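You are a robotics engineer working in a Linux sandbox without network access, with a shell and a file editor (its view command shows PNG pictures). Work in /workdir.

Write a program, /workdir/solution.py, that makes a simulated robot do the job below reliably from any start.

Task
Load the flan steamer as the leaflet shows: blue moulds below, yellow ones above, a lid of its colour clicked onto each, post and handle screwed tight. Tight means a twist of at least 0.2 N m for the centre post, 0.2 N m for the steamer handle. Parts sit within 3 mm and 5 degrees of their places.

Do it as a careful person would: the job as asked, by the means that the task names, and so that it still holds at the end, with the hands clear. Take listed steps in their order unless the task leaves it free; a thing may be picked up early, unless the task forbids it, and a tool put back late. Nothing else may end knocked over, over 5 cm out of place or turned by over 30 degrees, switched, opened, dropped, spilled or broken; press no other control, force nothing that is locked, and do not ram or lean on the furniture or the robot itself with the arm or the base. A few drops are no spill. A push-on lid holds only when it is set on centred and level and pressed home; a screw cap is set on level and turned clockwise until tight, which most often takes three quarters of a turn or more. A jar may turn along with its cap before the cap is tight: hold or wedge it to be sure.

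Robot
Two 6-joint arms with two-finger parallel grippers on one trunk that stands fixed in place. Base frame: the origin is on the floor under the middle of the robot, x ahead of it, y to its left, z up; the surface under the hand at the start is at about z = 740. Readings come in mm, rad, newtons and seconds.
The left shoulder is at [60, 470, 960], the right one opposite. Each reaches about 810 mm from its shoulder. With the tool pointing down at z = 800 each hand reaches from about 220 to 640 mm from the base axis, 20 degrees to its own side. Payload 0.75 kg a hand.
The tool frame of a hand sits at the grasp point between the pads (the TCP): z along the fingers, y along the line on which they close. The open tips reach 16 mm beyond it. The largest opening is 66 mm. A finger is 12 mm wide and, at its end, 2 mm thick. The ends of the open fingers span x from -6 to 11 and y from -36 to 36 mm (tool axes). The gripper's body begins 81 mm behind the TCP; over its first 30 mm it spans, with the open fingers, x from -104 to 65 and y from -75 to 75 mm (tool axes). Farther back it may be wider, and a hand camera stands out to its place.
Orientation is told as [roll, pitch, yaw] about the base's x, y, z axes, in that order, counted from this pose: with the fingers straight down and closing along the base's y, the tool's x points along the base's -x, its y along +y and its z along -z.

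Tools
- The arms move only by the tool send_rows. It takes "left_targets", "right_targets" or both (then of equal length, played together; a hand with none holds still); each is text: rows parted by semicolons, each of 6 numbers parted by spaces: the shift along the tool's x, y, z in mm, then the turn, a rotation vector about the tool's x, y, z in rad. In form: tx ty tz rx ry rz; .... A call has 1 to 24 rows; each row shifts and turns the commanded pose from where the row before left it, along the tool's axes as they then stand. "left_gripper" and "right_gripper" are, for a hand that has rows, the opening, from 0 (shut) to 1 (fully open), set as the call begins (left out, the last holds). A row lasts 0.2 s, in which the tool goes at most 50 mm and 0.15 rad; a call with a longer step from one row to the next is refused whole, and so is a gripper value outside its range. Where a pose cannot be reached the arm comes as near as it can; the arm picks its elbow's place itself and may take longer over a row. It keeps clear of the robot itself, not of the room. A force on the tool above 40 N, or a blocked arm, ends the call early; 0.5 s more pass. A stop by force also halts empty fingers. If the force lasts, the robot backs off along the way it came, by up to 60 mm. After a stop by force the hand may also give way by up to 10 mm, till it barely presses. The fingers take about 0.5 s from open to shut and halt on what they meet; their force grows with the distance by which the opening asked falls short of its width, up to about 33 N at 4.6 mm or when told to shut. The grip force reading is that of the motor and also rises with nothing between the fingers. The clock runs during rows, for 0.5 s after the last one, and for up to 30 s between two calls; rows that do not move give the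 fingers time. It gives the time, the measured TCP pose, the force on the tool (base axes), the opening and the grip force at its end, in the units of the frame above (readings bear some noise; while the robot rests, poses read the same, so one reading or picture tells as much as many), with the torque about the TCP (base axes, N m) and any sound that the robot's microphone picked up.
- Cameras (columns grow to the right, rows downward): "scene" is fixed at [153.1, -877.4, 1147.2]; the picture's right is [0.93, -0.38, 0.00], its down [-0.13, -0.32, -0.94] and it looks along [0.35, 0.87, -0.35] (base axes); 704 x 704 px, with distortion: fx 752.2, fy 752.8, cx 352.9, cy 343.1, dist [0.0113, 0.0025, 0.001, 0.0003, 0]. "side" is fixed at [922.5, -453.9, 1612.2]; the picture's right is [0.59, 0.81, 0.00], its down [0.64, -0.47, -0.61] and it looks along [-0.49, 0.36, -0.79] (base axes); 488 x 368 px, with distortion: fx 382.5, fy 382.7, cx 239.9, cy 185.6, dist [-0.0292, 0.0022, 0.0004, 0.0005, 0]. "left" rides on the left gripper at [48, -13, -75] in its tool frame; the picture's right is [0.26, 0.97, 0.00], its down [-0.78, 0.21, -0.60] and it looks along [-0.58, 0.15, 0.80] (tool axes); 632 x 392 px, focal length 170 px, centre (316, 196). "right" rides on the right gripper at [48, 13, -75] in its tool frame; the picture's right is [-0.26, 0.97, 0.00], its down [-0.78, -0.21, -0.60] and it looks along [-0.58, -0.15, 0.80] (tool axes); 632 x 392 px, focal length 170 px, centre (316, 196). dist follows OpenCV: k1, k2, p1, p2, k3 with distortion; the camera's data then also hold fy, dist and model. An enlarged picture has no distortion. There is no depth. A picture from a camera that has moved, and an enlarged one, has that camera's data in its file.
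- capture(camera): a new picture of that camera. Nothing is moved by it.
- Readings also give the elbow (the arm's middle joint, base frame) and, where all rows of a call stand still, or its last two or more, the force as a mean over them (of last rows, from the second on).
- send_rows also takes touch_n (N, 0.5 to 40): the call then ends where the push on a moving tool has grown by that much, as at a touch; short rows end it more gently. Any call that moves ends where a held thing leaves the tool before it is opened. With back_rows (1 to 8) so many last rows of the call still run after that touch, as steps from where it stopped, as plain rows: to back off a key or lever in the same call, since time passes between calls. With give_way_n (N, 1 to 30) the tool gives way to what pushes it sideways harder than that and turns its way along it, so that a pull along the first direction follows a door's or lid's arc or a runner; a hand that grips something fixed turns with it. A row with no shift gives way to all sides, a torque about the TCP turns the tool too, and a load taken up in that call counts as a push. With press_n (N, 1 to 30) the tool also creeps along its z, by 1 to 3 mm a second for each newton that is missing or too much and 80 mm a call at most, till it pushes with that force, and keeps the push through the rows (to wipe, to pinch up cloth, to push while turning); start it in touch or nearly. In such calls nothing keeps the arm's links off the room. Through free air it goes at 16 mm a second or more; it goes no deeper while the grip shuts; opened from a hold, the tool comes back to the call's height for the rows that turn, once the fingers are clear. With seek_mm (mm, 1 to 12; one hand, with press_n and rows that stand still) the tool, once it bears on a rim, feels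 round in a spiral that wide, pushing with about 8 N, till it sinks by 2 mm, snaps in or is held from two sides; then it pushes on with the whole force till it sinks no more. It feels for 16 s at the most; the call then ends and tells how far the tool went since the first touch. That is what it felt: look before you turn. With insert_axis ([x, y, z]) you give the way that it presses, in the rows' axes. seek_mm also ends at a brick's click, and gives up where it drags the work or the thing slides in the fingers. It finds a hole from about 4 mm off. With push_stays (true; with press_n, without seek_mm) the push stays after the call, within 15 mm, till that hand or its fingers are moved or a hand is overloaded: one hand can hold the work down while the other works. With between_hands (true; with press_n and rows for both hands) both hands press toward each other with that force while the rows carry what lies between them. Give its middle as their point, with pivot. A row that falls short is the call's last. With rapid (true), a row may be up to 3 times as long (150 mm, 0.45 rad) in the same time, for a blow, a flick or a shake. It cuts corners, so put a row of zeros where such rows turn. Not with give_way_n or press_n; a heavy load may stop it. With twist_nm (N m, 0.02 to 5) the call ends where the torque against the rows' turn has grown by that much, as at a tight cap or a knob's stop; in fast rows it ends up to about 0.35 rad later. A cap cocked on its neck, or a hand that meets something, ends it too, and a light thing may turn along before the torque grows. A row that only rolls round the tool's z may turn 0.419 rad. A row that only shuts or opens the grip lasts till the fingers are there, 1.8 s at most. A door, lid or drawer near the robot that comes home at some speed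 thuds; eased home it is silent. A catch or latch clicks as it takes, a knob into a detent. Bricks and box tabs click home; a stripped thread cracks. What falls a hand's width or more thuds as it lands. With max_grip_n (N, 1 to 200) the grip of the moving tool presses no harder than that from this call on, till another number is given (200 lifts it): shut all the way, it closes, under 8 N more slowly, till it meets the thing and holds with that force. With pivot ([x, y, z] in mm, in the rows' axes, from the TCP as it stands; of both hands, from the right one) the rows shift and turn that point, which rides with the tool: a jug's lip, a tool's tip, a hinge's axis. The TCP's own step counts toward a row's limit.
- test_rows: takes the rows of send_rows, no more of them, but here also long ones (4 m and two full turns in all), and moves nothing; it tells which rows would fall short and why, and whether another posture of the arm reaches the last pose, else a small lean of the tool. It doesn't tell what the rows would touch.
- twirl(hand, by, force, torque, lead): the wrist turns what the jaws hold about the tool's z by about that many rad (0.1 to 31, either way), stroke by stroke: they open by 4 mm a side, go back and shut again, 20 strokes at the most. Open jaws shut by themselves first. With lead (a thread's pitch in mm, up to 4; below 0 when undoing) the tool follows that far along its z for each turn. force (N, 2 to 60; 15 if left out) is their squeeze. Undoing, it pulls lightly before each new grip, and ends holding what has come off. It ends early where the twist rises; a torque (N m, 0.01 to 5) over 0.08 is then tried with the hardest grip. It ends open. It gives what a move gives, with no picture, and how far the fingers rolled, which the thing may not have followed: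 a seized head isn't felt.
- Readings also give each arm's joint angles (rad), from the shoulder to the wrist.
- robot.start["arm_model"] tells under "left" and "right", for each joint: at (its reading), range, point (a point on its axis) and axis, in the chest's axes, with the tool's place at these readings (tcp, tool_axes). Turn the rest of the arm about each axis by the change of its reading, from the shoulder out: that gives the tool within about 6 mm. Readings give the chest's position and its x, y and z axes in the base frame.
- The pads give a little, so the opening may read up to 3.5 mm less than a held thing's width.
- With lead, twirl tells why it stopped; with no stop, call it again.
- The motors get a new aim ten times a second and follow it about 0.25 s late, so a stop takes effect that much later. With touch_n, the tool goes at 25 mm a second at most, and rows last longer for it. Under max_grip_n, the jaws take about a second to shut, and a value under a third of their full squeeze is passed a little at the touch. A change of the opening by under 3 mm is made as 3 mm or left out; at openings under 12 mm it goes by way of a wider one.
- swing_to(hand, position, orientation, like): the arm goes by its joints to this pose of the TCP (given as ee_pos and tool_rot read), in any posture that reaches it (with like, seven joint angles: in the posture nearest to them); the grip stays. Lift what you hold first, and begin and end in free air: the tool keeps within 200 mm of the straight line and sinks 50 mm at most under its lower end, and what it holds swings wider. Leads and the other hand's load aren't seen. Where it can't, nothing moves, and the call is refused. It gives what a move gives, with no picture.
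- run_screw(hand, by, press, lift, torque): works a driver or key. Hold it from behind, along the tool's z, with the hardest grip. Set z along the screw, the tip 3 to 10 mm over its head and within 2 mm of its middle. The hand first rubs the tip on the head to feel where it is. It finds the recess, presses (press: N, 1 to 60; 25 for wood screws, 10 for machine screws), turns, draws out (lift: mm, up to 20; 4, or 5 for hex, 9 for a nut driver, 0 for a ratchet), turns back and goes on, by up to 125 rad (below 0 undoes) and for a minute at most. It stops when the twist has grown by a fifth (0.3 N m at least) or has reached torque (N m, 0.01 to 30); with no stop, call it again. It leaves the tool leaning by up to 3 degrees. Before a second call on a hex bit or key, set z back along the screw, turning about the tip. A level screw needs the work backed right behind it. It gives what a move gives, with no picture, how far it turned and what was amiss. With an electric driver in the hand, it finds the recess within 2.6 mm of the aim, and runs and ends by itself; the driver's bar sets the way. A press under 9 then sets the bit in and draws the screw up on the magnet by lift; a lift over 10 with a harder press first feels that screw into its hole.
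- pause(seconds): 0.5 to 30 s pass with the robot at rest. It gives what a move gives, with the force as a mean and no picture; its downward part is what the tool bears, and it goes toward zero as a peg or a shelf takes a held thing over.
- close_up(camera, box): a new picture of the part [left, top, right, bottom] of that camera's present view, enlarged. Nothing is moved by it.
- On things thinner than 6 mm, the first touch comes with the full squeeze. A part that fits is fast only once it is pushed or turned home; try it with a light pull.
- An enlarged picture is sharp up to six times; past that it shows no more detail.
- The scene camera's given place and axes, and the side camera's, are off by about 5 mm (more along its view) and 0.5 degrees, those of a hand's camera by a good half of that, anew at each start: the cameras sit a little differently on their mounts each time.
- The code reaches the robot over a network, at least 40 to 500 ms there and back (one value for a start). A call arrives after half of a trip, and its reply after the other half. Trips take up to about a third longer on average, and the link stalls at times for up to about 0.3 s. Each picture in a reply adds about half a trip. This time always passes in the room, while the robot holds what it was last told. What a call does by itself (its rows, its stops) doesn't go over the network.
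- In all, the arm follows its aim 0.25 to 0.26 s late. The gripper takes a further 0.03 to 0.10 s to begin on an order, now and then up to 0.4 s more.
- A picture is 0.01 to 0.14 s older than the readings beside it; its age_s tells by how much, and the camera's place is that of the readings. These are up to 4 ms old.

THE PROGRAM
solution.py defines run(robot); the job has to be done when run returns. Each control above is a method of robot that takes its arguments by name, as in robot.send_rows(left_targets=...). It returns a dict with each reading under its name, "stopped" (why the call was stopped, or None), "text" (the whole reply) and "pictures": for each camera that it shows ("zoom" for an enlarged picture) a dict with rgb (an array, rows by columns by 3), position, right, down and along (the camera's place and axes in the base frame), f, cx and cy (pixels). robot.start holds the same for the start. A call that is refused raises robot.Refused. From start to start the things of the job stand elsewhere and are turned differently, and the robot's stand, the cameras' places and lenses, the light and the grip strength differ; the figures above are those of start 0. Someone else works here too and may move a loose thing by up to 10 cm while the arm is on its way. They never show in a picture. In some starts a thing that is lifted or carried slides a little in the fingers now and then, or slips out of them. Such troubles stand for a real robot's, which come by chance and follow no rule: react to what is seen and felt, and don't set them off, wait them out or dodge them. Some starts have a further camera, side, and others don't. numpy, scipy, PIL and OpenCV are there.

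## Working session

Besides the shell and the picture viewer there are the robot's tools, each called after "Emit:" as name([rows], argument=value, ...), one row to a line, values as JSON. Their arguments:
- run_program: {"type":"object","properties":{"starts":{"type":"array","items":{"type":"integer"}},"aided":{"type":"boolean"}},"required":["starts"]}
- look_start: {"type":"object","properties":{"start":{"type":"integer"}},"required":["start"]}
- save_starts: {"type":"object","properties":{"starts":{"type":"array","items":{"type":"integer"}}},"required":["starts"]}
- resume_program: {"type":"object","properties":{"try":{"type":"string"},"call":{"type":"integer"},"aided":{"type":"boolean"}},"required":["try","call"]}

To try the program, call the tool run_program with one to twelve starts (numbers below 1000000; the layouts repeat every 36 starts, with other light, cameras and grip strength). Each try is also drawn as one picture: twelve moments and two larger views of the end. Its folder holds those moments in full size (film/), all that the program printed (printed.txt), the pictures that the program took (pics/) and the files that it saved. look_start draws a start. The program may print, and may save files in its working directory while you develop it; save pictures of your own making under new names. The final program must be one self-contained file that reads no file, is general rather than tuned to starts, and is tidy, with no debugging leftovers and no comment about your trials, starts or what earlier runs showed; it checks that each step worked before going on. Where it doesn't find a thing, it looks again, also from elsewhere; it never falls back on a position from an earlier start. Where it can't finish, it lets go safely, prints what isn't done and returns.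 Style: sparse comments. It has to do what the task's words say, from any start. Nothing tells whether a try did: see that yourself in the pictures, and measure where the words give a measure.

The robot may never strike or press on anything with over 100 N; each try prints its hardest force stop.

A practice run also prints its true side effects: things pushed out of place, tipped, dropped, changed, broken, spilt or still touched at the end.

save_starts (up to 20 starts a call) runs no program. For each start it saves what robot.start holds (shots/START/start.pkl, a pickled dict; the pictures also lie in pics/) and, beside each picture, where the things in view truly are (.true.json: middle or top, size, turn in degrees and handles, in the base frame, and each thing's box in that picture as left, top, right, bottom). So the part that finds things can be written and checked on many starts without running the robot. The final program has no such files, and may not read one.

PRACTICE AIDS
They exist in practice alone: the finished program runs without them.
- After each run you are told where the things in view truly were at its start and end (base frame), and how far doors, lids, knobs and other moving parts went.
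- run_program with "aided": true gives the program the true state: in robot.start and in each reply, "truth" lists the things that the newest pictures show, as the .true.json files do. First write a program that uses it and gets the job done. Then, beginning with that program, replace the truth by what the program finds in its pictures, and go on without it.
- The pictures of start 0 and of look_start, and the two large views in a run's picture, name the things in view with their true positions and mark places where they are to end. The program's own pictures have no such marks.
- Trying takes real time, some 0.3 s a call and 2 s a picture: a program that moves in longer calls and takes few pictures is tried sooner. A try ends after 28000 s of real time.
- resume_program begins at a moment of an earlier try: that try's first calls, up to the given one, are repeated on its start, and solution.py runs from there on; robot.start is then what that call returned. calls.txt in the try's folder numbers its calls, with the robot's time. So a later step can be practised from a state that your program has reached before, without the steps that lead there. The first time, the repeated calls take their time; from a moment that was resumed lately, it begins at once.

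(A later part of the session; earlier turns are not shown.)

View /workdir/runs/037_start147/film.png

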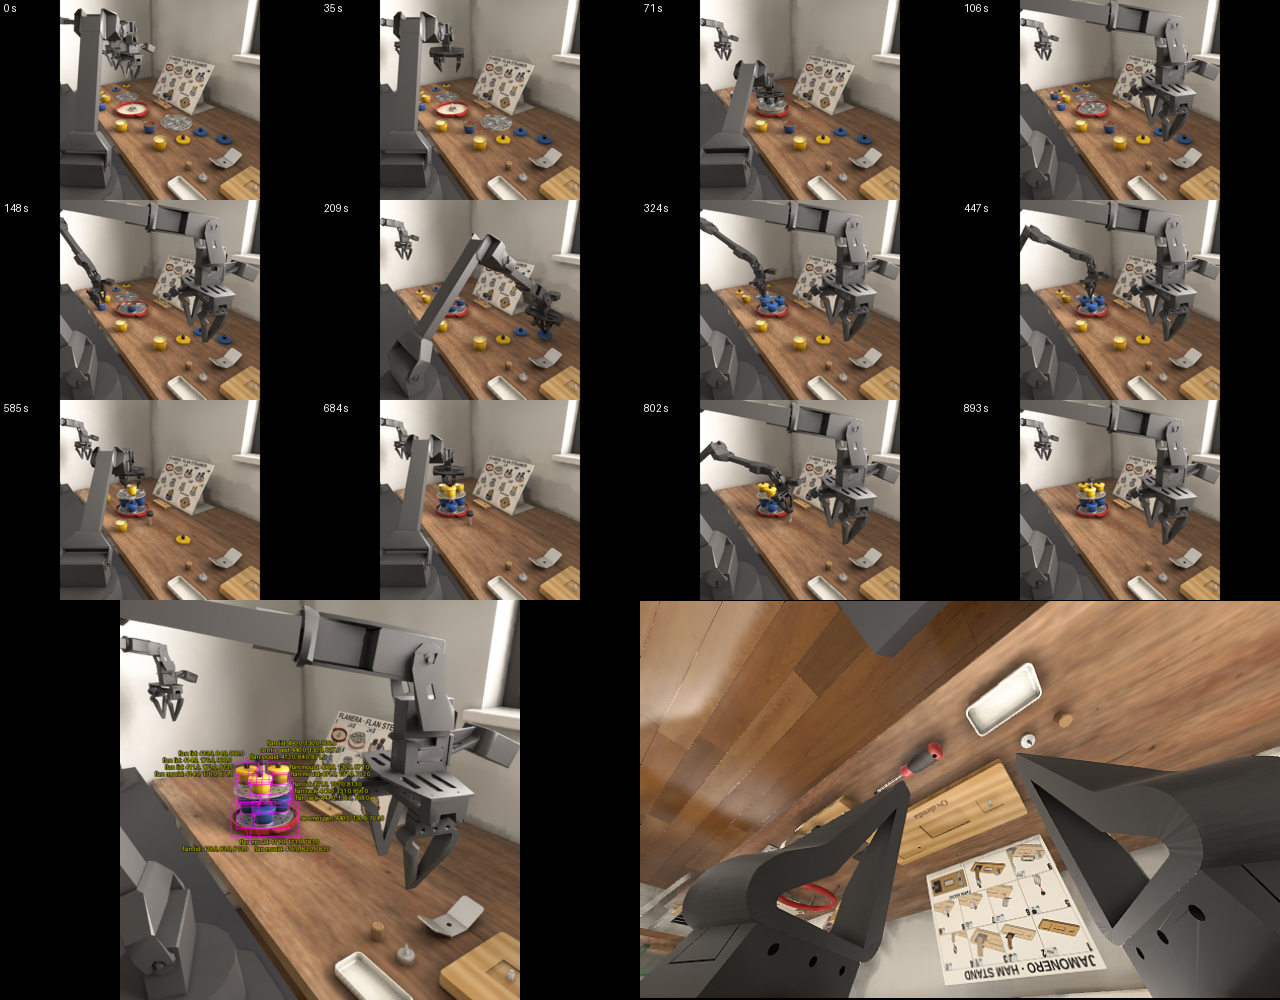

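```bash
cd /workdir; sed -n 1,620p solution.py
```

```text
"""Loads the flan steamer: racks, moulds, lids, centre post and handle. Lengths in mm, angles in rad."""
from itertools import chain

import cv2
import numpy as np
from numpy.linalg import inv

UP = np.array([0.0, 0.0, 1.0])
TABLE = 740.0
DEG = np.pi / 180


# ---------------------------------------------------------------- geometry

def rot(vector):
    return cv2.Rodrigues(np.asarray(vector, float))[0]


def rotvec(R):
    skew = np.array([R[2, 1] - R[1, 2], R[0, 2] - R[2, 0], R[1, 0] - R[0, 1]]) / 2
    sine, cosine = np.linalg.norm(skew), (np.trace(R) - 1) / 2
    if sine < 1e-6:
        return skew if cosine > 0 else cv2.Rodrigues(np.ascontiguousarray(R))[0].ravel()
    return skew / sine * np.arctan2(sine, cosine)


def frame(position=(0, 0, 0), R=np.eye(3)):
    T = np.eye(4)
    T[:3, :3], T[:3, 3] = R, position
    return T


def upright(position, yaw=0.0):
    return frame(position, rot([0, 0, yaw]))


def apply(T, points):
    return np.asarray(points, float) @ T[:3, :3].T + T[:3, 3]


def nudged(T, step):
    return frame(T[:3, 3] + step[:3], rot(step[3:]) @ T[:3, :3])


def difference(A, B):
    return np.r_[A[:3, 3] - B[:3, 3], rotvec(A[:3, :3] @ B[:3, :3].T)]


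def raised(T, height):
    return frame(T[:3, 3] + height * UP, T[:3, :3])


def orthonormal(M):
    u, _, v = np.linalg.svd(np.asarray(M, float))
    return u @ v


def polar(radius, angle, z=0.0):
    return np.array([radius * np.cos(angle), radius * np.sin(angle), z])


def wrap(angle, period=2 * np.pi):
    return (angle + period / 2) % period - period / 2


def yaw_of(T):
    return np.arctan2(T[1, 0] - T[0, 1], T[0, 0] + T[1, 1])


def lean_of(T):
    return np.arccos(np.clip(T[2, 2], -1, 1))


def apart(a, b):
    return float(np.hypot(a[0] - b[0], a[1] - b[1]))


# ---------------------------------------------------------------- shapes of the parts

# Look of each material: log(R/G), log(B/G), and darkness.
LOOKS = {"table": (0.33, -0.30, 0), "blue": (-0.62, 0.55, 0), "yellow": (0.22, -1.35, 0), "red": (0.95, -0.1, 0),
         "cream": (0.07, -0.12, 0), "steel": (0.04, -0.05, 0), "dark": (0.03, -0.03, -1.1),
         "cocoa": (0.32, -0.28, 0), "custard": (0.11, -0.45, 0), "mirror": (0.2, -0.2, 0)}
MATERIALS = list(LOOKS)
LOOK = np.array(list(LOOKS.values()))
MIRROR = MATERIALS.index("mirror")


class Shape:
    """Turned solids; a profile lists r, z, material, r, z, material, ..., r, z. `slack`: how far they are from round."""

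    def __init__(self, *profiles, slack=0.4):
        faces, self.slack = [], slack
        for centre, p in profiles:
            faces += [(*centre[:2], p[i], p[i + 1], p[i + 3], p[i + 4], MATERIALS.index(p[i + 2]))
                      for i in range(0, len(p) - 2, 3)]
        self.faces = np.array(faces, float)
        circles = np.unique(np.r_[self.faces[:, [0, 1, 2, 3]], self.faces[:, [0, 1, 4, 5]]], axis=0)
        self.circles = circles[circles[:, 2] > 0]
        self.radius = (np.hypot(self.circles[:, 0], self.circles[:, 1]) + self.circles[:, 2]).max()
        self.height = self.faces[:, [3, 5]].max()
        self.outline = np.array([polar(r, a, z) for x, y, r, z in self.circles if x == y == 0
                                 for a in np.linspace(0, 2 * np.pi, 24 if r > 40 else 12, endpoint=False)])

    def cast(self, eye, rays):
        """Distance to the first face that each ray meets, and its material."""
        cx, cy, r0, z0, r1, z1, material = self.faces.T
        dx, dy, dz = rays.T[:, :, None]
        ox, oy, flat = eye[0] - cx, eye[1] - cy, z0 == z1
        slope = (r1 - r0) / np.where(flat, 1, z1 - z0)
        re = r0 + slope * (eye[2] - z0)
        with np.errstate(all="ignore"):
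            a = dx * dx + dy * dy - (slope * dz) ** 2
            b = ox * dx + oy * dy - re * slope * dz
            root = np.sqrt(b * b - a * (ox * ox + oy * oy - re * re))
            t = (z0 - eye[2]) / dz
            r = np.hypot(ox + t * dx, oy + t * dy)
            best = np.where(flat & (t > 0) & ((r - r0) * (r - r1) <= 0), t, np.inf)
            for t in ((-b - root) / a, (-b + root) / a):
                z = eye[2] + t * dz
                best = np.where(~flat & (t > 0) & ((z - z0) * (z - z1) <= 0) & (t < best), t, best)
        return best.min(1), material[best.argmin(1)].astype(int)

    def contours(self, eye, spacing):
        """Points and tangents on all circles and on the outlines of all cones."""
        points, tangents = [], []
        for cx, cy, r, z in self.circles:
            a = np.linspace(0, 2 * np.pi, int(np.clip(2 * np.pi * r / spacing, 10, 130)), endpoint=False)
            points.append(np.c_[cx + r * np.cos(a), cy + r * np.sin(a), np.full(len(a), z)])
            tangents.append(np.c_[-np.sin(a), np.cos(a), 0 * a])
        for cx, cy, r0, z0, r1, z1, _ in self.faces:
            if z1 - z0 < 2 * spacing:
                continue
            cosine = (r0 + (r1 - r0) / (z1 - z0) * (eye[2] - z0)) / max(apart(eye, (cx, cy)), 1e-6)
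            if abs(cosine) < 1:
                for a in np.arctan2(eye[1] - cy, eye[0] - cx) + np.arccos(cosine) * np.array([-1, 1]):
                    low, high = polar(r0, a, z0) + [cx, cy, 0], polar(r1, a, z1) + [cx, cy, 0]
                    n = int((z1 - z0) / spacing)
                    points.append(low + (np.arange(n)[:, None] + 0.5) / n * (high - low))
                    tangents.append(np.tile((high - low) / np.linalg.norm(high - low), (n, 1)))
        return np.concatenate(points), np.concatenate(tangents)


AXIS = (0, 0)
RING_RADIUS, PLATE, HUB = 52.0, 3.0, 20.0
BOSS, POST_HEAD, STUD, MOULD_HEIGHT = 18.0, 68.0, 31.0, 45.0
RINGS = [polar(RING_RADIUS, a * DEG, PLATE) for a in (0, 120, 240)]
HOLES = [polar(r, (a + b) * DEG, PLATE) for a in (60, 180, 300)
         for r, b in ((35, 0), (52, 0), (69, 0), (69, 13), (69, -13))]
PAN = Shape((AXIS, (88, 0, "red", 97, 6, "red", 97, 23, "red", 96, 24, "red", 91.7, 24, "red", 91, 6, "cream",
                    24, 6, "mirror", 22, BOSS, "steel", 4, BOSS, "mirror", 4, 47.8, "mirror", 3, 49, "steel", 0, 49)))
RACK = Shape((AXIS, (82, 0.8, "mirror", 82, PLATE, "steel", 11, PLATE, "steel", 11, HUB, "steel", 0, HUB)),
             *[(c, (27.5, PLATE, "steel", 27.5, 9, "steel", 24.8, 9, "steel", 24.3, PLATE)) for c in RINGS],
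             *[(c, (3.9, PLATE + 0.05, "dark", 0, PLATE + 0.05)) for c in HOLES])
MOULDS = {colour: Shape((AXIS, (0, 0, colour, 21, 0, colour, 22.6, 2, colour, 27.6, 42.4, "mirror", 28, 42.4, "mirror",
                                28, MOULD_HEIGHT, "steel", 26.4, MOULD_HEIGHT, filling, 25.5, 36, filling, 0, 36)))
          for colour, filling in (("blue", "cocoa"), ("yellow", "custard"))}
LIDS = {colour: Shape((AXIS, (0, 0, colour, 31.3, 0, colour, 31.3, 5.8, colour, 30.4, 8.6, colour, 7, 10.5, "dark",
                              8.5, 22.5, "dark", 6.6, 24.9, "dark", 0, 24.9))) for colour in ("blue", "yellow")}
POST = Shape((AXIS, (9, 0, "mirror", 9, 52, "mirror", 14.7, 52, "mirror", 14.7, 67, "steel", 14.2, POST_HEAD, "steel",
                     4, POST_HEAD, "mirror", 4, 98, "mirror", 3, 99, "steel", 0, 99)))
HANDLE = Shape((AXIS, (9, 0, "mirror", 9, 49.5, "dark", 9.5, 49.5, "dark", 17.7, 56.3, "dark", 17.7, 70, "dark",
                       12.4, 75, "dark", 0, 76)), slack=0.9)
STAND = Shape(*[((x, 0), (30, 0, "table", 30, 14, "table", 4, 14, "mirror", 4, 28, "steel", 0, 28)) for x in (0, 81)])


# ---------------------------------------------------------------- pictures

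WORK_AREA = np.array([[255, -520], [820, 760]])
HUES = {"red": lambda red, blue, light: (red + blue > 0.25) & (red > 0.4),
        "blue": lambda red, blue, light: red - blue < -0.02,
        "yellow": lambda red, blue, light: red + blue < -0.17,
        "grey": lambda red, blue, light: (np.abs(red - blue - 0.15) < 0.17) & (light > -0.45),
        "dark": lambda red, blue, light: (np.abs(red - blue - 0.25) < 0.3) & (light < -0.45),
        "wood": lambda red, blue, light: np.hypot(red - 0.33, blue + 0.3) < 0.17,
        "pine": lambda red, blue, light: (red + blue < -0.05) & (red - blue > 0.45) & (light > 0)}


class View:
    """One picture with its camera's pose; `hidden` are convex clouds of points that block it."""

    def __init__(self, picture, pose, hidden=()):
        self.pose, self.f = pose, picture["f"]
        self.centre = np.array([picture["cx"], picture["cy"]])
        self.rgb = cv2.GaussianBlur(np.asarray(picture["rgb"], np.float32), (0, 0), 0.6)
        log = np.log(cv2.GaussianBlur(self.rgb, (0, 0), 0.6) + 12)
        self.look = np.dstack([log[..., 0] - log[..., 1], log[..., 2] - log[..., 1], log.max(2)])
        self.size, self.plain = np.array(self.rgb.shape[1::-1]), None
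        self.free = np.ones(self.rgb.shape[:2], np.uint8)
        for cloud in hidden:
            cv2.fillConvexPoly(self.free, cv2.convexHull(self.project(cloud).astype(np.int32)), 0)
        self.free = cv2.erode(self.free, np.ones((9, 9), np.uint8), borderValue=0)

    def project(self, points):
        local = apply(inv(self.pose), points)
        return local[:, :2] / np.maximum(local[:, 2:], 3) * self.f + self.centre

    def rays(self, uv):
        rays = np.c_[(uv - self.centre) / self.f, np.ones(len(uv))] @ self.pose[:3, :3].T
        return rays / np.linalg.norm(rays, axis=1)[:, None]

    def sees(self, points):
        uv = np.clip(self.project(points), 0, self.size - 1).round().astype(int)
        return (self.free[uv[:, 1], uv[:, 0]] > 0) & (apply(inv(self.pose), points)[:, 2] > 15)

    def scale(self, point):
        """Pixels per mm at a point."""
        return self.f / np.linalg.norm(point - self.pose[:3, 3])

    def sample(self, image, points):
        uv = np.clip(self.project(points), 0, self.size - 1).round().astype(int)
        return image[uv[:, 1], uv[:, 0]] * self.sees(points)

    def tinted(self, hue):
        """Which pixels have this hue, with the table's wood as the measure of light and colour cast."""
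        if self.plain is None:
            points = np.c_[np.mgrid[280:680:8, -440:640:8].reshape(2, -1).T, np.full(50 * 135, TABLE)]
            uv = self.project(points[self.sees(points)]).round().astype(int)
            wood = self.look[uv[:, 1], uv[:, 0]]
            wood = wood[np.abs(wood[:, :2] - LOOK[0, :2]).max(1) < 0.2]
            cast = np.median(wood, axis=0) - LOOK[0] if len(wood) > 20 else [0, 0, np.median(self.look[..., 2])]
            self.plain = np.moveaxis(self.look - cast, 2, 0)
        return HUES[hue](*self.plain)

    def blobs(self, hue, radii, height, known):
        """Middles of rings or discs of the hue at this height, other than the known clouds; best first."""
        mask = self.tinted(hue).astype(np.float32)
        for cloud in known:
            if self.sees(cloud).any():
                cv2.fillConvexPoly(mask, cv2.convexHull(self.project(cloud).astype(np.int32)), 0)
        (x0, y0), (x1, y1) = WORK_AREA + [[-120], [120]]
        cells = np.mgrid[x0:x1:3, y0:y1:3]
        points = np.c_[cells.reshape(2, -1).T, np.full(cells[0].size, height)]
        plan = self.sample(mask, points).reshape(cells[0].shape).astype(np.float32)
        r = np.hypot(*np.mgrid[-135:136:3, -135:136:3])
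        on, outside, within = (cv2.filter2D(plan, -1, zone / max(zone.sum(), 1)) for zone in (
            (r >= radii[0]) & (r <= radii[1]), (r > radii[1] + 8) & (r < radii[1] + 30), r < radii[0] - 4))
        score = cv2.GaussianBlur(on - outside - within, (0, 0), 2)
        peaks = (score >= cv2.dilate(score, np.ones((int(radii[1] / 1.5) | 1,) * 2, np.uint8))) & (score > 0.08)
        points = points[peaks.ravel()][np.argsort(-score[peaks])]
        return points[((points[:, :2] > WORK_AREA[0]) & (points[:, :2] < WORK_AREA[1])).all(1)]

    def cast(self, uv, bodies):
        rays = self.rays(uv)
        depth, material = np.full(len(uv), np.inf), np.zeros(len(uv), int)
        for shape, pose in bodies:
            eye, local = apply(inv(pose), self.pose[:3, 3]), rays @ pose[:3, :3]
            miss = np.linalg.norm(np.cross(local, [0, 0, shape.height / 2] - eye), axis=1)
            near = np.flatnonzero(miss < np.hypot(shape.radius, shape.height / 2))
            if len(near):
                d, m = shape.cast(eye, local[near])
                material[near] = np.where(d < depth[near], m, material[near])
                depth[near] = np.minimum(d, depth[near])
        return depth, material

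    def edges(self, bodies, others=()):
        """The bodies' visible edges: points, normals in the picture, and the change of look across them."""
        points, tangents, eye = [], [], self.pose[:3, 3]
        for shape, pose in bodies:
            p, t = shape.contours(apply(inv(pose), eye), max(4 / self.scale(pose[:3, 3]), 1.2))
            points.append(apply(pose, p))
            tangents.append(t @ pose[:3, :3].T)
        points, tangents = np.concatenate(points), np.concatenate(tangents)
        seen = self.sees(points)
        points, tangents = points[seen], tangents[seen]
        uv = self.project(points)
        normals = (self.project(points + 0.1 * tangents) - uv)[:, ::-1] * [1, -1]
        normals /= np.linalg.norm(normals, axis=1)[:, None] + 1e-9
        depth, material = self.cast(np.r_[uv + 0.35 * normals, uv - 0.35 * normals], [*bodies, *others])
        depth, (outer, inner) = depth.reshape(2, -1), material.reshape(2, -1)
        change = LOOK[outer] - LOOK[inner]
        faint = np.linalg.norm(change, axis=1) < 0.3
        change[faint] = 0
        keep = (np.abs(depth.min(0) - np.linalg.norm(points - eye, axis=1)) < 2 + 4 / self.scale(bodies[0][1][:3, 3]))
        keep &= (outer != inner) & (~faint | (outer == MIRROR) | (inner == MIRROR))
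        return points[keep], normals[keep], change[keep]

    def across(self, image, uv, normals, offsets):
        at = (uv[:, None] + normals[:, None] * offsets[..., None]).astype(np.float32)
        return cv2.remap(image, at[..., 0], at[..., 1], cv2.INTER_LINEAR, borderMode=cv2.BORDER_REPLICATE)

    def responses(self, uv, normals, change, reach):
        """How well the picture matches each edge at whole pixels from -reach to reach; 1 is as expected."""
        look = self.across(self.look, uv, normals, np.arange(-reach - 1.5, reach + 2))
        step = look[:, 3:] - look[:, :-3]
        strength = (change ** 2).sum(1)[:, None]
        signed = np.einsum("ntc,nc->nt", step, change) / np.maximum(strength, 1e-6)
        plain = np.linalg.norm(step, axis=2)
        return np.where(strength > 0, signed + 0.5 * np.tanh(plain / 0.5) * (signed > -0.1), np.tanh(plain / 0.4))

    def match(self, uv, normals, change, reach):
        """Offset of the best match along each normal, nan where there is none."""
        response = self.responses(uv, normals, change, reach + 1)
        mid, t = response[:, 1:-1], np.arange(-reach, reach + 1)
        peak = (mid >= response[:, :-2]) & (mid >= response[:, 2:]) & (mid > 0.25)
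        score = peak * np.sqrt(np.clip(mid, 0, 1.5)) * np.exp(-(t / reach) ** 2)
        offsets = t[score.argmax(1)][:, None] + np.arange(-2, 2.1, 0.5)
< truncated lines 298-324 >
...   guess = self.pose
        for reaches in ((7, 5, 4), (2.5, 1.5), (1.0, 0.6, 0.6))[search <= 15:]:
            self.refine(guess, reaches)

    def edges(self):
        return self.view.edges([(shape, self.pose @ place) for shape, place in self.parts], self.others)

    def search(self, span, turn):
        points, normals, change = self.edges()
        if len(points) < 12:
            return
        some = np.unique(np.linspace(0, len(points) - 1, 260).astype(int))
        points, normals, change = points[some], normals[some], change[some]
        view, centre = self.view, self.pose[:3, 3]
        step = max(span / 16, 1.2 / view.scale(centre), 0.7)
        ticks = np.arange(-round(span / step), round(span / step) + 1) * step
        shifts = np.array([(x, y, 0) for x in ticks for y in ticks if np.hypot(x, y) <= span + step / 2])
        width = max(1.5, 0.75 * step * view.scale(centre))
        look = cv2.GaussianBlur(view.look, (0, 0), width / 2) if width > 1.6 else view.look
        strength, best = (change ** 2).sum(1), (-np.inf, None)
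        for yaw in np.linspace(-turn, turn, 2 * int(np.ceil(turn / max(0.035, span / 700))) + 1):
            R = rot((self.pose[:3, 2] if lean_of(self.pose) < 35 * DEG else UP) * yaw)
            moved = ((points - centre) @ R.T + centre + shifts[:, None]).reshape(-1, 3)
            uv = view.project(moved).reshape(len(shifts), -1, 2)
            a, b = (cv2.remap(look, (uv + s * width * normals).astype(np.float32), None, cv2.INTER_LINEAR,
                              borderMode=cv2.BORDER_REPLICATE) for s in (1, -1))
            signed = np.clip(np.einsum("snc,nc->sn", a - b, change) / np.maximum(strength, 1e-6), -0.3, 0.8)
            score = np.where(strength > 0, signed, np.minimum(np.linalg.norm(a - b, axis=2), 0.3))
            score = (score * view.sees(moved).reshape(len(shifts), -1)).sum(1)
            if score.max() > best[0]:
                best = score.max(), frame(centre + shifts[score.argmax()], R @ self.pose[:3, :3])
        self.pose = best[1]

    def refine(self, guess, reaches):
        points, normals, change = self.edges()
        self.share, self.count = 0.0, len(points)
        if self.count < 12:
            return
        view, local = self.view, apply(inv(self.pose), points)
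        scale = view.scale(points.mean(0))
        weight = np.where(change.any(1), 1, 0.4) * min(1, 40 / self.count) / 0.35 ** 2
        slack = max(1.5, self.parts[0][0].slack * scale)
        for reach in reaches:
            reach = int(np.clip(np.ceil(reach * scale), np.ceil(slack), 14))
            uv = view.project(apply(self.pose, local))
            offsets = view.match(uv, normals, change, reach)
            found = ~np.isnan(offsets)
            targets = uv + np.nan_to_num(offsets)[:, None] * normals
            for softness in np.maximum(reach / np.array([2, 3, 5]), 0.7 * slack):
                points = apply(self.pose, local)
                error = ((targets - view.project(points)) * normals).sum(1)
                J = view.jacobian(points, normals, self.pose[:3, 3])
                w = weight * found / (1 + (error / softness) ** 2) ** 2
                self.information = J.T * w @ J
                step = np.linalg.solve(self.information + self.prior,
                                       J.T @ (w * error) - self.prior @ difference(self.pose, guess))
                self.pose = nudged(self.pose, step)
        self.share = float(np.average(found & (np.abs(error) < slack), weights=weight))

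    def mismatch(self):
        """The area in which blue or yellow is seen where it shouldn't be, or is missing, over the bodies' own."""
        view, bodies = self.view, [(shape, self.pose @ place) for shape, place in self.parts]
        uv = view.project(np.concatenate([apply(pose, shape.outline) for shape, pose in bodies]))
        pad = 0.15 * np.ptp(uv, axis=0)
        uv = np.array(np.meshgrid(*np.linspace(uv.min(0) - pad, uv.max(0) + pad, 26).T)).reshape(2, -1).T
        u, v = np.clip(uv, 0, view.size - 1).astype(int).T
        material, free = np.array(MATERIALS)[view.cast(uv, [*bodies, *self.others])[1]], view.free[v, u] > 0
        wrong = (view.tinted("blue")[v, u] & (material != "blue")
                 | view.tinted("yellow")[v, u] & ~np.isin(material, ["yellow", "custard"])
                 | view.tinted("wood")[v, u] & np.isin(material, ["blue", "yellow"]))
        return (wrong & free).sum() / max((np.isfinite(view.cast(uv, bodies)[0]) & free).sum(), 1)

    def good(self, share=0.55, count=25):
        return self.share >= share and self.count >= count


def best_of(fits, enough, margin=0.0):
    """The best of the fits, which are made one by one until one is good enough; a later one must win by the margin."""
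    best = None
    for fit in fits:
        best = fit if best is None or fit.share > best.share + margin else best
        if best.share > enough:
            break
    return best


def alone(shape):
    return [(shape, np.eye(4))]



# ---------------------------------------------------------------- the arms

TIP = np.array([3.5, 0.0, 16.0])
FULL_WIDTH, WRIST, REACH = 66.0, 200.0, 590.0
JOINTS = [0, 1, 3, 4, 5, 6]
STIFFNESS = np.array([43, 250, 227, 10, 37, 10]) * 1e3
DOWN = np.diag([-1.0, 1.0, -1.0])


class Trouble(Exception):
    """A step went wrong and has to be taken again."""


class Stopped(Trouble):
    """The robot ended a move by itself."""


class Short(Trouble):
    """The arm has no way to where it should go."""


def tool_axes(azimuth, tilt):
    """Fingers down, then tilted outward about the line on which they close."""
    return rot([0, 0, azimuth]) @ rot([0, -tilt, 0]) @ DOWN


def azimuth_of(hand):
    return np.arctan2(-hand[0, 1], hand[1, 1])


def finger(side, width, heights=(0, 45, 62)):
    return TIP + [(x, side * (width / 2 + y), -h) for h in heights for x in (-4.8 - 0.34 * h, 4.8 + 0.21 * h)
                  for y in (0.09 * h, 2.4 + 0.4 * h)]


def blinds(width):
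    """The parts of the hand that its camera sees, as convex clouds."""
    root = ((17, -32), (24, -38), (28, -47), (28, -70), (-26, -70), (-22, -45))
    return [*(finger(side, width) for side in (1, -1)), block((-32, -76, -68), (20, 76, -68), 200),
            *(np.array([(x, side * (width / 2 + y), z) for x, z in root for y in (8, 27)]) for side in (1, -1))]


def block(low, high, step=16):
    axes = [np.linspace(a, b, int(np.ceil((b - a) / step)) + 1) for a, b in zip(low, high)]
    return np.array(np.meshgrid(*axes)).reshape(3, -1).T


HAND_BODY = np.r_[block((-32, -76, -102), (28, 76, -68)), block((28, -25, -92), (65, 25, -62)),
                  block((-110, -25, -138), (-32, 25, -88), 26), block((-33, -36, -230), (33, 36, -102), 33)]


def hand_cloud(width):
    heights = np.arange(0, 80, 8)
    return np.r_[HAND_BODY, finger(1, width, heights), finger(-1, width, heights)]


def blend(A, B, part):
    return nudged(A, part * difference(B, A))


class Arm:
    """One arm. `hand` is its true pose, from the joint readings and their offsets as learnt from pictures."""

    def __init__(self, robot, name):
        self.robot, self.name, self.side = robot, name, 1 if name == "left" else -1
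        start, model = robot.start, robot.start["arm_model"][name]
        chest = frame(start["chest position"], orthonormal(np.transpose(start["chest axes"])))
        self.home, self.limits = np.array(model["at"])[JOINTS], np.array(model["range"])[JOINTS]
        self.points = apply(chest, model["point"])[JOINTS]
        self.axes = np.array(model["axis"])[JOINTS] @ chest[:3, :3].T
        self.axes /= np.linalg.norm(self.axes, axis=1)[:, None]
        self.tool = chest @ frame(model["tcp"], orthonormal(np.transpose(model["tool_axes"])))
        self.shoulder = self.points[1]
        self.offsets, self.variance = np.zeros(6), np.diag(np.array([5, 12, 12, 50, 50, 40]) ** 2 * 1e-6)
        self.extra_lag, self.origin = np.zeros((2, 6)), np.zeros(3)
        self.load, self.snapped, self.mount_found, self.reserve = None, False, False, 0
        self.take(start)
        self.aim = self.q.copy()
        s = self.side
        self.mount = frame((48.1, -12.85 * s, -75), orthonormal(
            [[0.2562 * s, -0.7758, -0.5767], [0.9666, 0.2057 * s, 0.1527 * s], [0, -0.5966, 0.8025]]))

    def take(self, reply):
        self.reply = reply
        self.q = np.array(reply[self.name + "_joint angles"])[JOINTS]
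        self.width = reply[self.name + "_width"]
        self.snapped |= any(sound in str(reply.get("heard")) for sound in ("snap", "click"))
        return reply

    @property
    def hand(self):
        return self.fk(self.q + self.offsets)

    @property
    def twist(self):
        """The torque against a clockwise turn, less the joints' own friction."""
        return self.reply[self.name + "_ft_torque"][2] - 0.13

    def chain(self, q):
        T, axes, points = np.eye(4), [], []
        for axis, point, angle in zip(self.axes, self.points, q - self.home):
            axes.append(T[:3, :3] @ axis)
            points.append(apply(T, point))
            R = rot(axis * angle)
            T = T @ frame(point - R @ point, R)
        return T @ self.tool, np.array(axes), np.array(points)

    def fk(self, q):
        return self.chain(q)[0]

    def jacobian(self, q, point):
        _, axes, points = self.chain(q)
        return np.r_[np.cross(axes, point - points).T, axes.T]

    def ik(self, goal, q):
        """Joint readings at which the hand truly has this pose, or None."""
        q = q + self.offsets
        for _ in range(30):
            pose = self.fk(q)
            step = np.linalg.lstsq(self.jacobian(q, pose[:3, 3]), difference(goal, pose), rcond=None)[0]
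            q = q + step / max(1, np.abs(step).max() / 0.3)
            if np.abs(step).max() < 1e-4:
                return q - self.offsets
        return None

    def allows(self, q, margin):
        """Whether the joints keep this share of their margins from the limits and from a straight or twisted wrist."""
        room = np.ptp(self.limits, axis=1) / 2 - margin * np.array([0.14, 0.025, 0.14, 0.14, 0.14, 0.14])
        return (q is not None and q[4] > 0.15 + 0.15 * margin and abs(q[3]) < 1.8 - 0.5 * margin
                and (np.abs(q - self.limits.mean(1)) < room).all())

    def stretch(self, goal):
        return np.linalg.norm(goal[:3, 3] - WRIST * goal[:3, 2] - self.shoulder)

    def posture(self, goal):
        bearing = self.bearing(goal[:3, 3] - WRIST * goal[:3, 2])
        guess = np.array([-self.side * bearing, 0.5, 1.3, 0, 1.2, self.side * wrap(azimuth_of(goal) - bearing)])
        return self.ik(goal, guess)

    def reaches(self, goal, extra=0):
        """With a load in hand, less is kept in reserve than for a plan."""
        return (self.stretch(goal) <= min(REACH + extra + (9 if self.load else -self.reserve), REACH + 11)
                and self.allows(self.posture(goal), 0.6 if self.load else 1))

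    def forearm(self, hand):
        """Points under the forearm, taken as level."""
        wrist = hand[:3, 3] - WRIST * hand[:3, 2]
        return np.array([wrist - polar(back, self.bearing(wrist), 45) for back in range(0, 200, 30)])

    def shift(self, by):
        self.points, self.shoulder, self.origin = self.points + by, self.shoulder + by, self.origin + by
        self.tool = frame(by) @ self.tool

    def bearing(self, point):
        return np.arctan2(point[1] - self.shoulder[1], point[0] - self.shoulder[0])

    def calibrate(self, fit, height):
        """Learns the joints' offsets from a thing known to stand level at this height; gives the change of pose."""
        before, pose = self.hand, fit.pose
        H = self.jacobian(self.q + self.offsets, pose[:3, 3])[2:5]
        noise = np.linalg.inv(fit.information + fit.prior)[2:5, 2:5] * 4 + np.diag([2.0, 0.006, 0.006]) ** 2
        error = np.array([height - pose[2, 3], pose[1, 2], -pose[0, 2]])
        gain = self.variance @ H.T @ np.linalg.inv(H @ self.variance @ H.T + noise)
        self.offsets = self.offsets + gain @ error
        self.variance = (np.eye(6) - gain @ H) @ self.variance + np.diag([0, 0.3, 0.3, 0.6, 0.6, 0.3]) ** 2 * 1e-6
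        return self.hand @ inv(before)

    def find_mount(self, picture):
        """Corrects the camera's place on the hand by the outlines of the fingertips."""
        view, lines = View(picture, self.mount), []
        for side in (1, -1):
            corner = finger(side, self.width, (0, 34))
            for a, b, n in ((7, 3, 30), (2, 0, 12), (0, 4, 30)):
                along = np.linspace(0.1, 0.9, n)[:, None] * (corner[b] - corner[a])
                lines.append(np.c_[corner[a] + along, np.tile(side * (corner[a] - corner[b]), (n, 1))])
        points, tangents = np.hsplit(np.concatenate(lines), 2)
        normals = (view.project(points + 1e-3 * tangents) - view.project(points))[:, ::-1] * [1, -1]
        normals /= np.linalg.norm(normals, axis=1)[:, None]
        shifts, scale = block([-14] * 3, [14] * 3, 1.4), view.scale(TIP)
        uv = view.project((points[::3] + shifts[:, None]).reshape(-1, 3)).reshape(len(shifts), -1, 2)
        outside, inside = (cv2.remap(view.look, (uv + s * scale * normals[::3]).astype(np.float32), None,
                                     cv2.INTER_LINEAR, borderMode=cv2.BORDER_REPLICATE) for s in (1.4, -1.4))
        contrast = 2 * np.linalg.norm((outside - inside)[..., :2], axis=2) + np.maximum(outside - inside, 0)[..., 2]
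        eye, prior = self.mount[:3, 3], np.diag(1 / np.array([6, 6, 6, 0.008, 0.008, 0.008]) ** 2)
        change = np.r_[shifts[np.minimum(contrast, 0.45).sum(1).argmax()], 0, 0, 0]
        for reach in (2.5, 1.5, 1, 1, 1):
            reach, moved = int(np.ceil(reach * scale)), apply(nudged(frame(eye), change), points - eye)
            offsets = view.match(view.project(moved), normals, np.zeros_like(points), reach)
            weight = np.nan_to_num(2 / (1 + (2 * offsets / reach) ** 2) ** 2)
            J = view.jacobian(moved, normals, eye + change[:3])
            change += np.linalg.solve(J.T * weight @ J + prior, J.T @ np.nan_to_num(weight * offsets) - prior @ change)
        self.mount_found = np.mean(np.abs(offsets) < 0.4 * scale) > 0.8 and np.abs(change[3:]).max() < 0.8 * DEG
        if self.mount_found:
            self.mount = frame(eye) @ inv(nudged(frame(eye), change)) @ self.mount

    def view(self, points=None):
        """A picture of the hand's camera, enlarged to show the given points."""
        camera, zoom = self.hand @ self.mount, 1
        lens = self.robot.start["pictures"][self.name]
        size = np.array(lens["rgb"].shape[1::-1])
        if points is not None:
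            local = apply(inv(camera), points)
            uv = np.clip(local[:, :2] / np.maximum(local[:, 2:], 3) * lens["f"] + [lens["cx"], lens["cy"]], 0, size)
            zoom = min((size / (np.ptp(uv, axis=0) + 10)).min(), 5.5)
        if zoom > 1.2:
            half = size / zoom / 2
```

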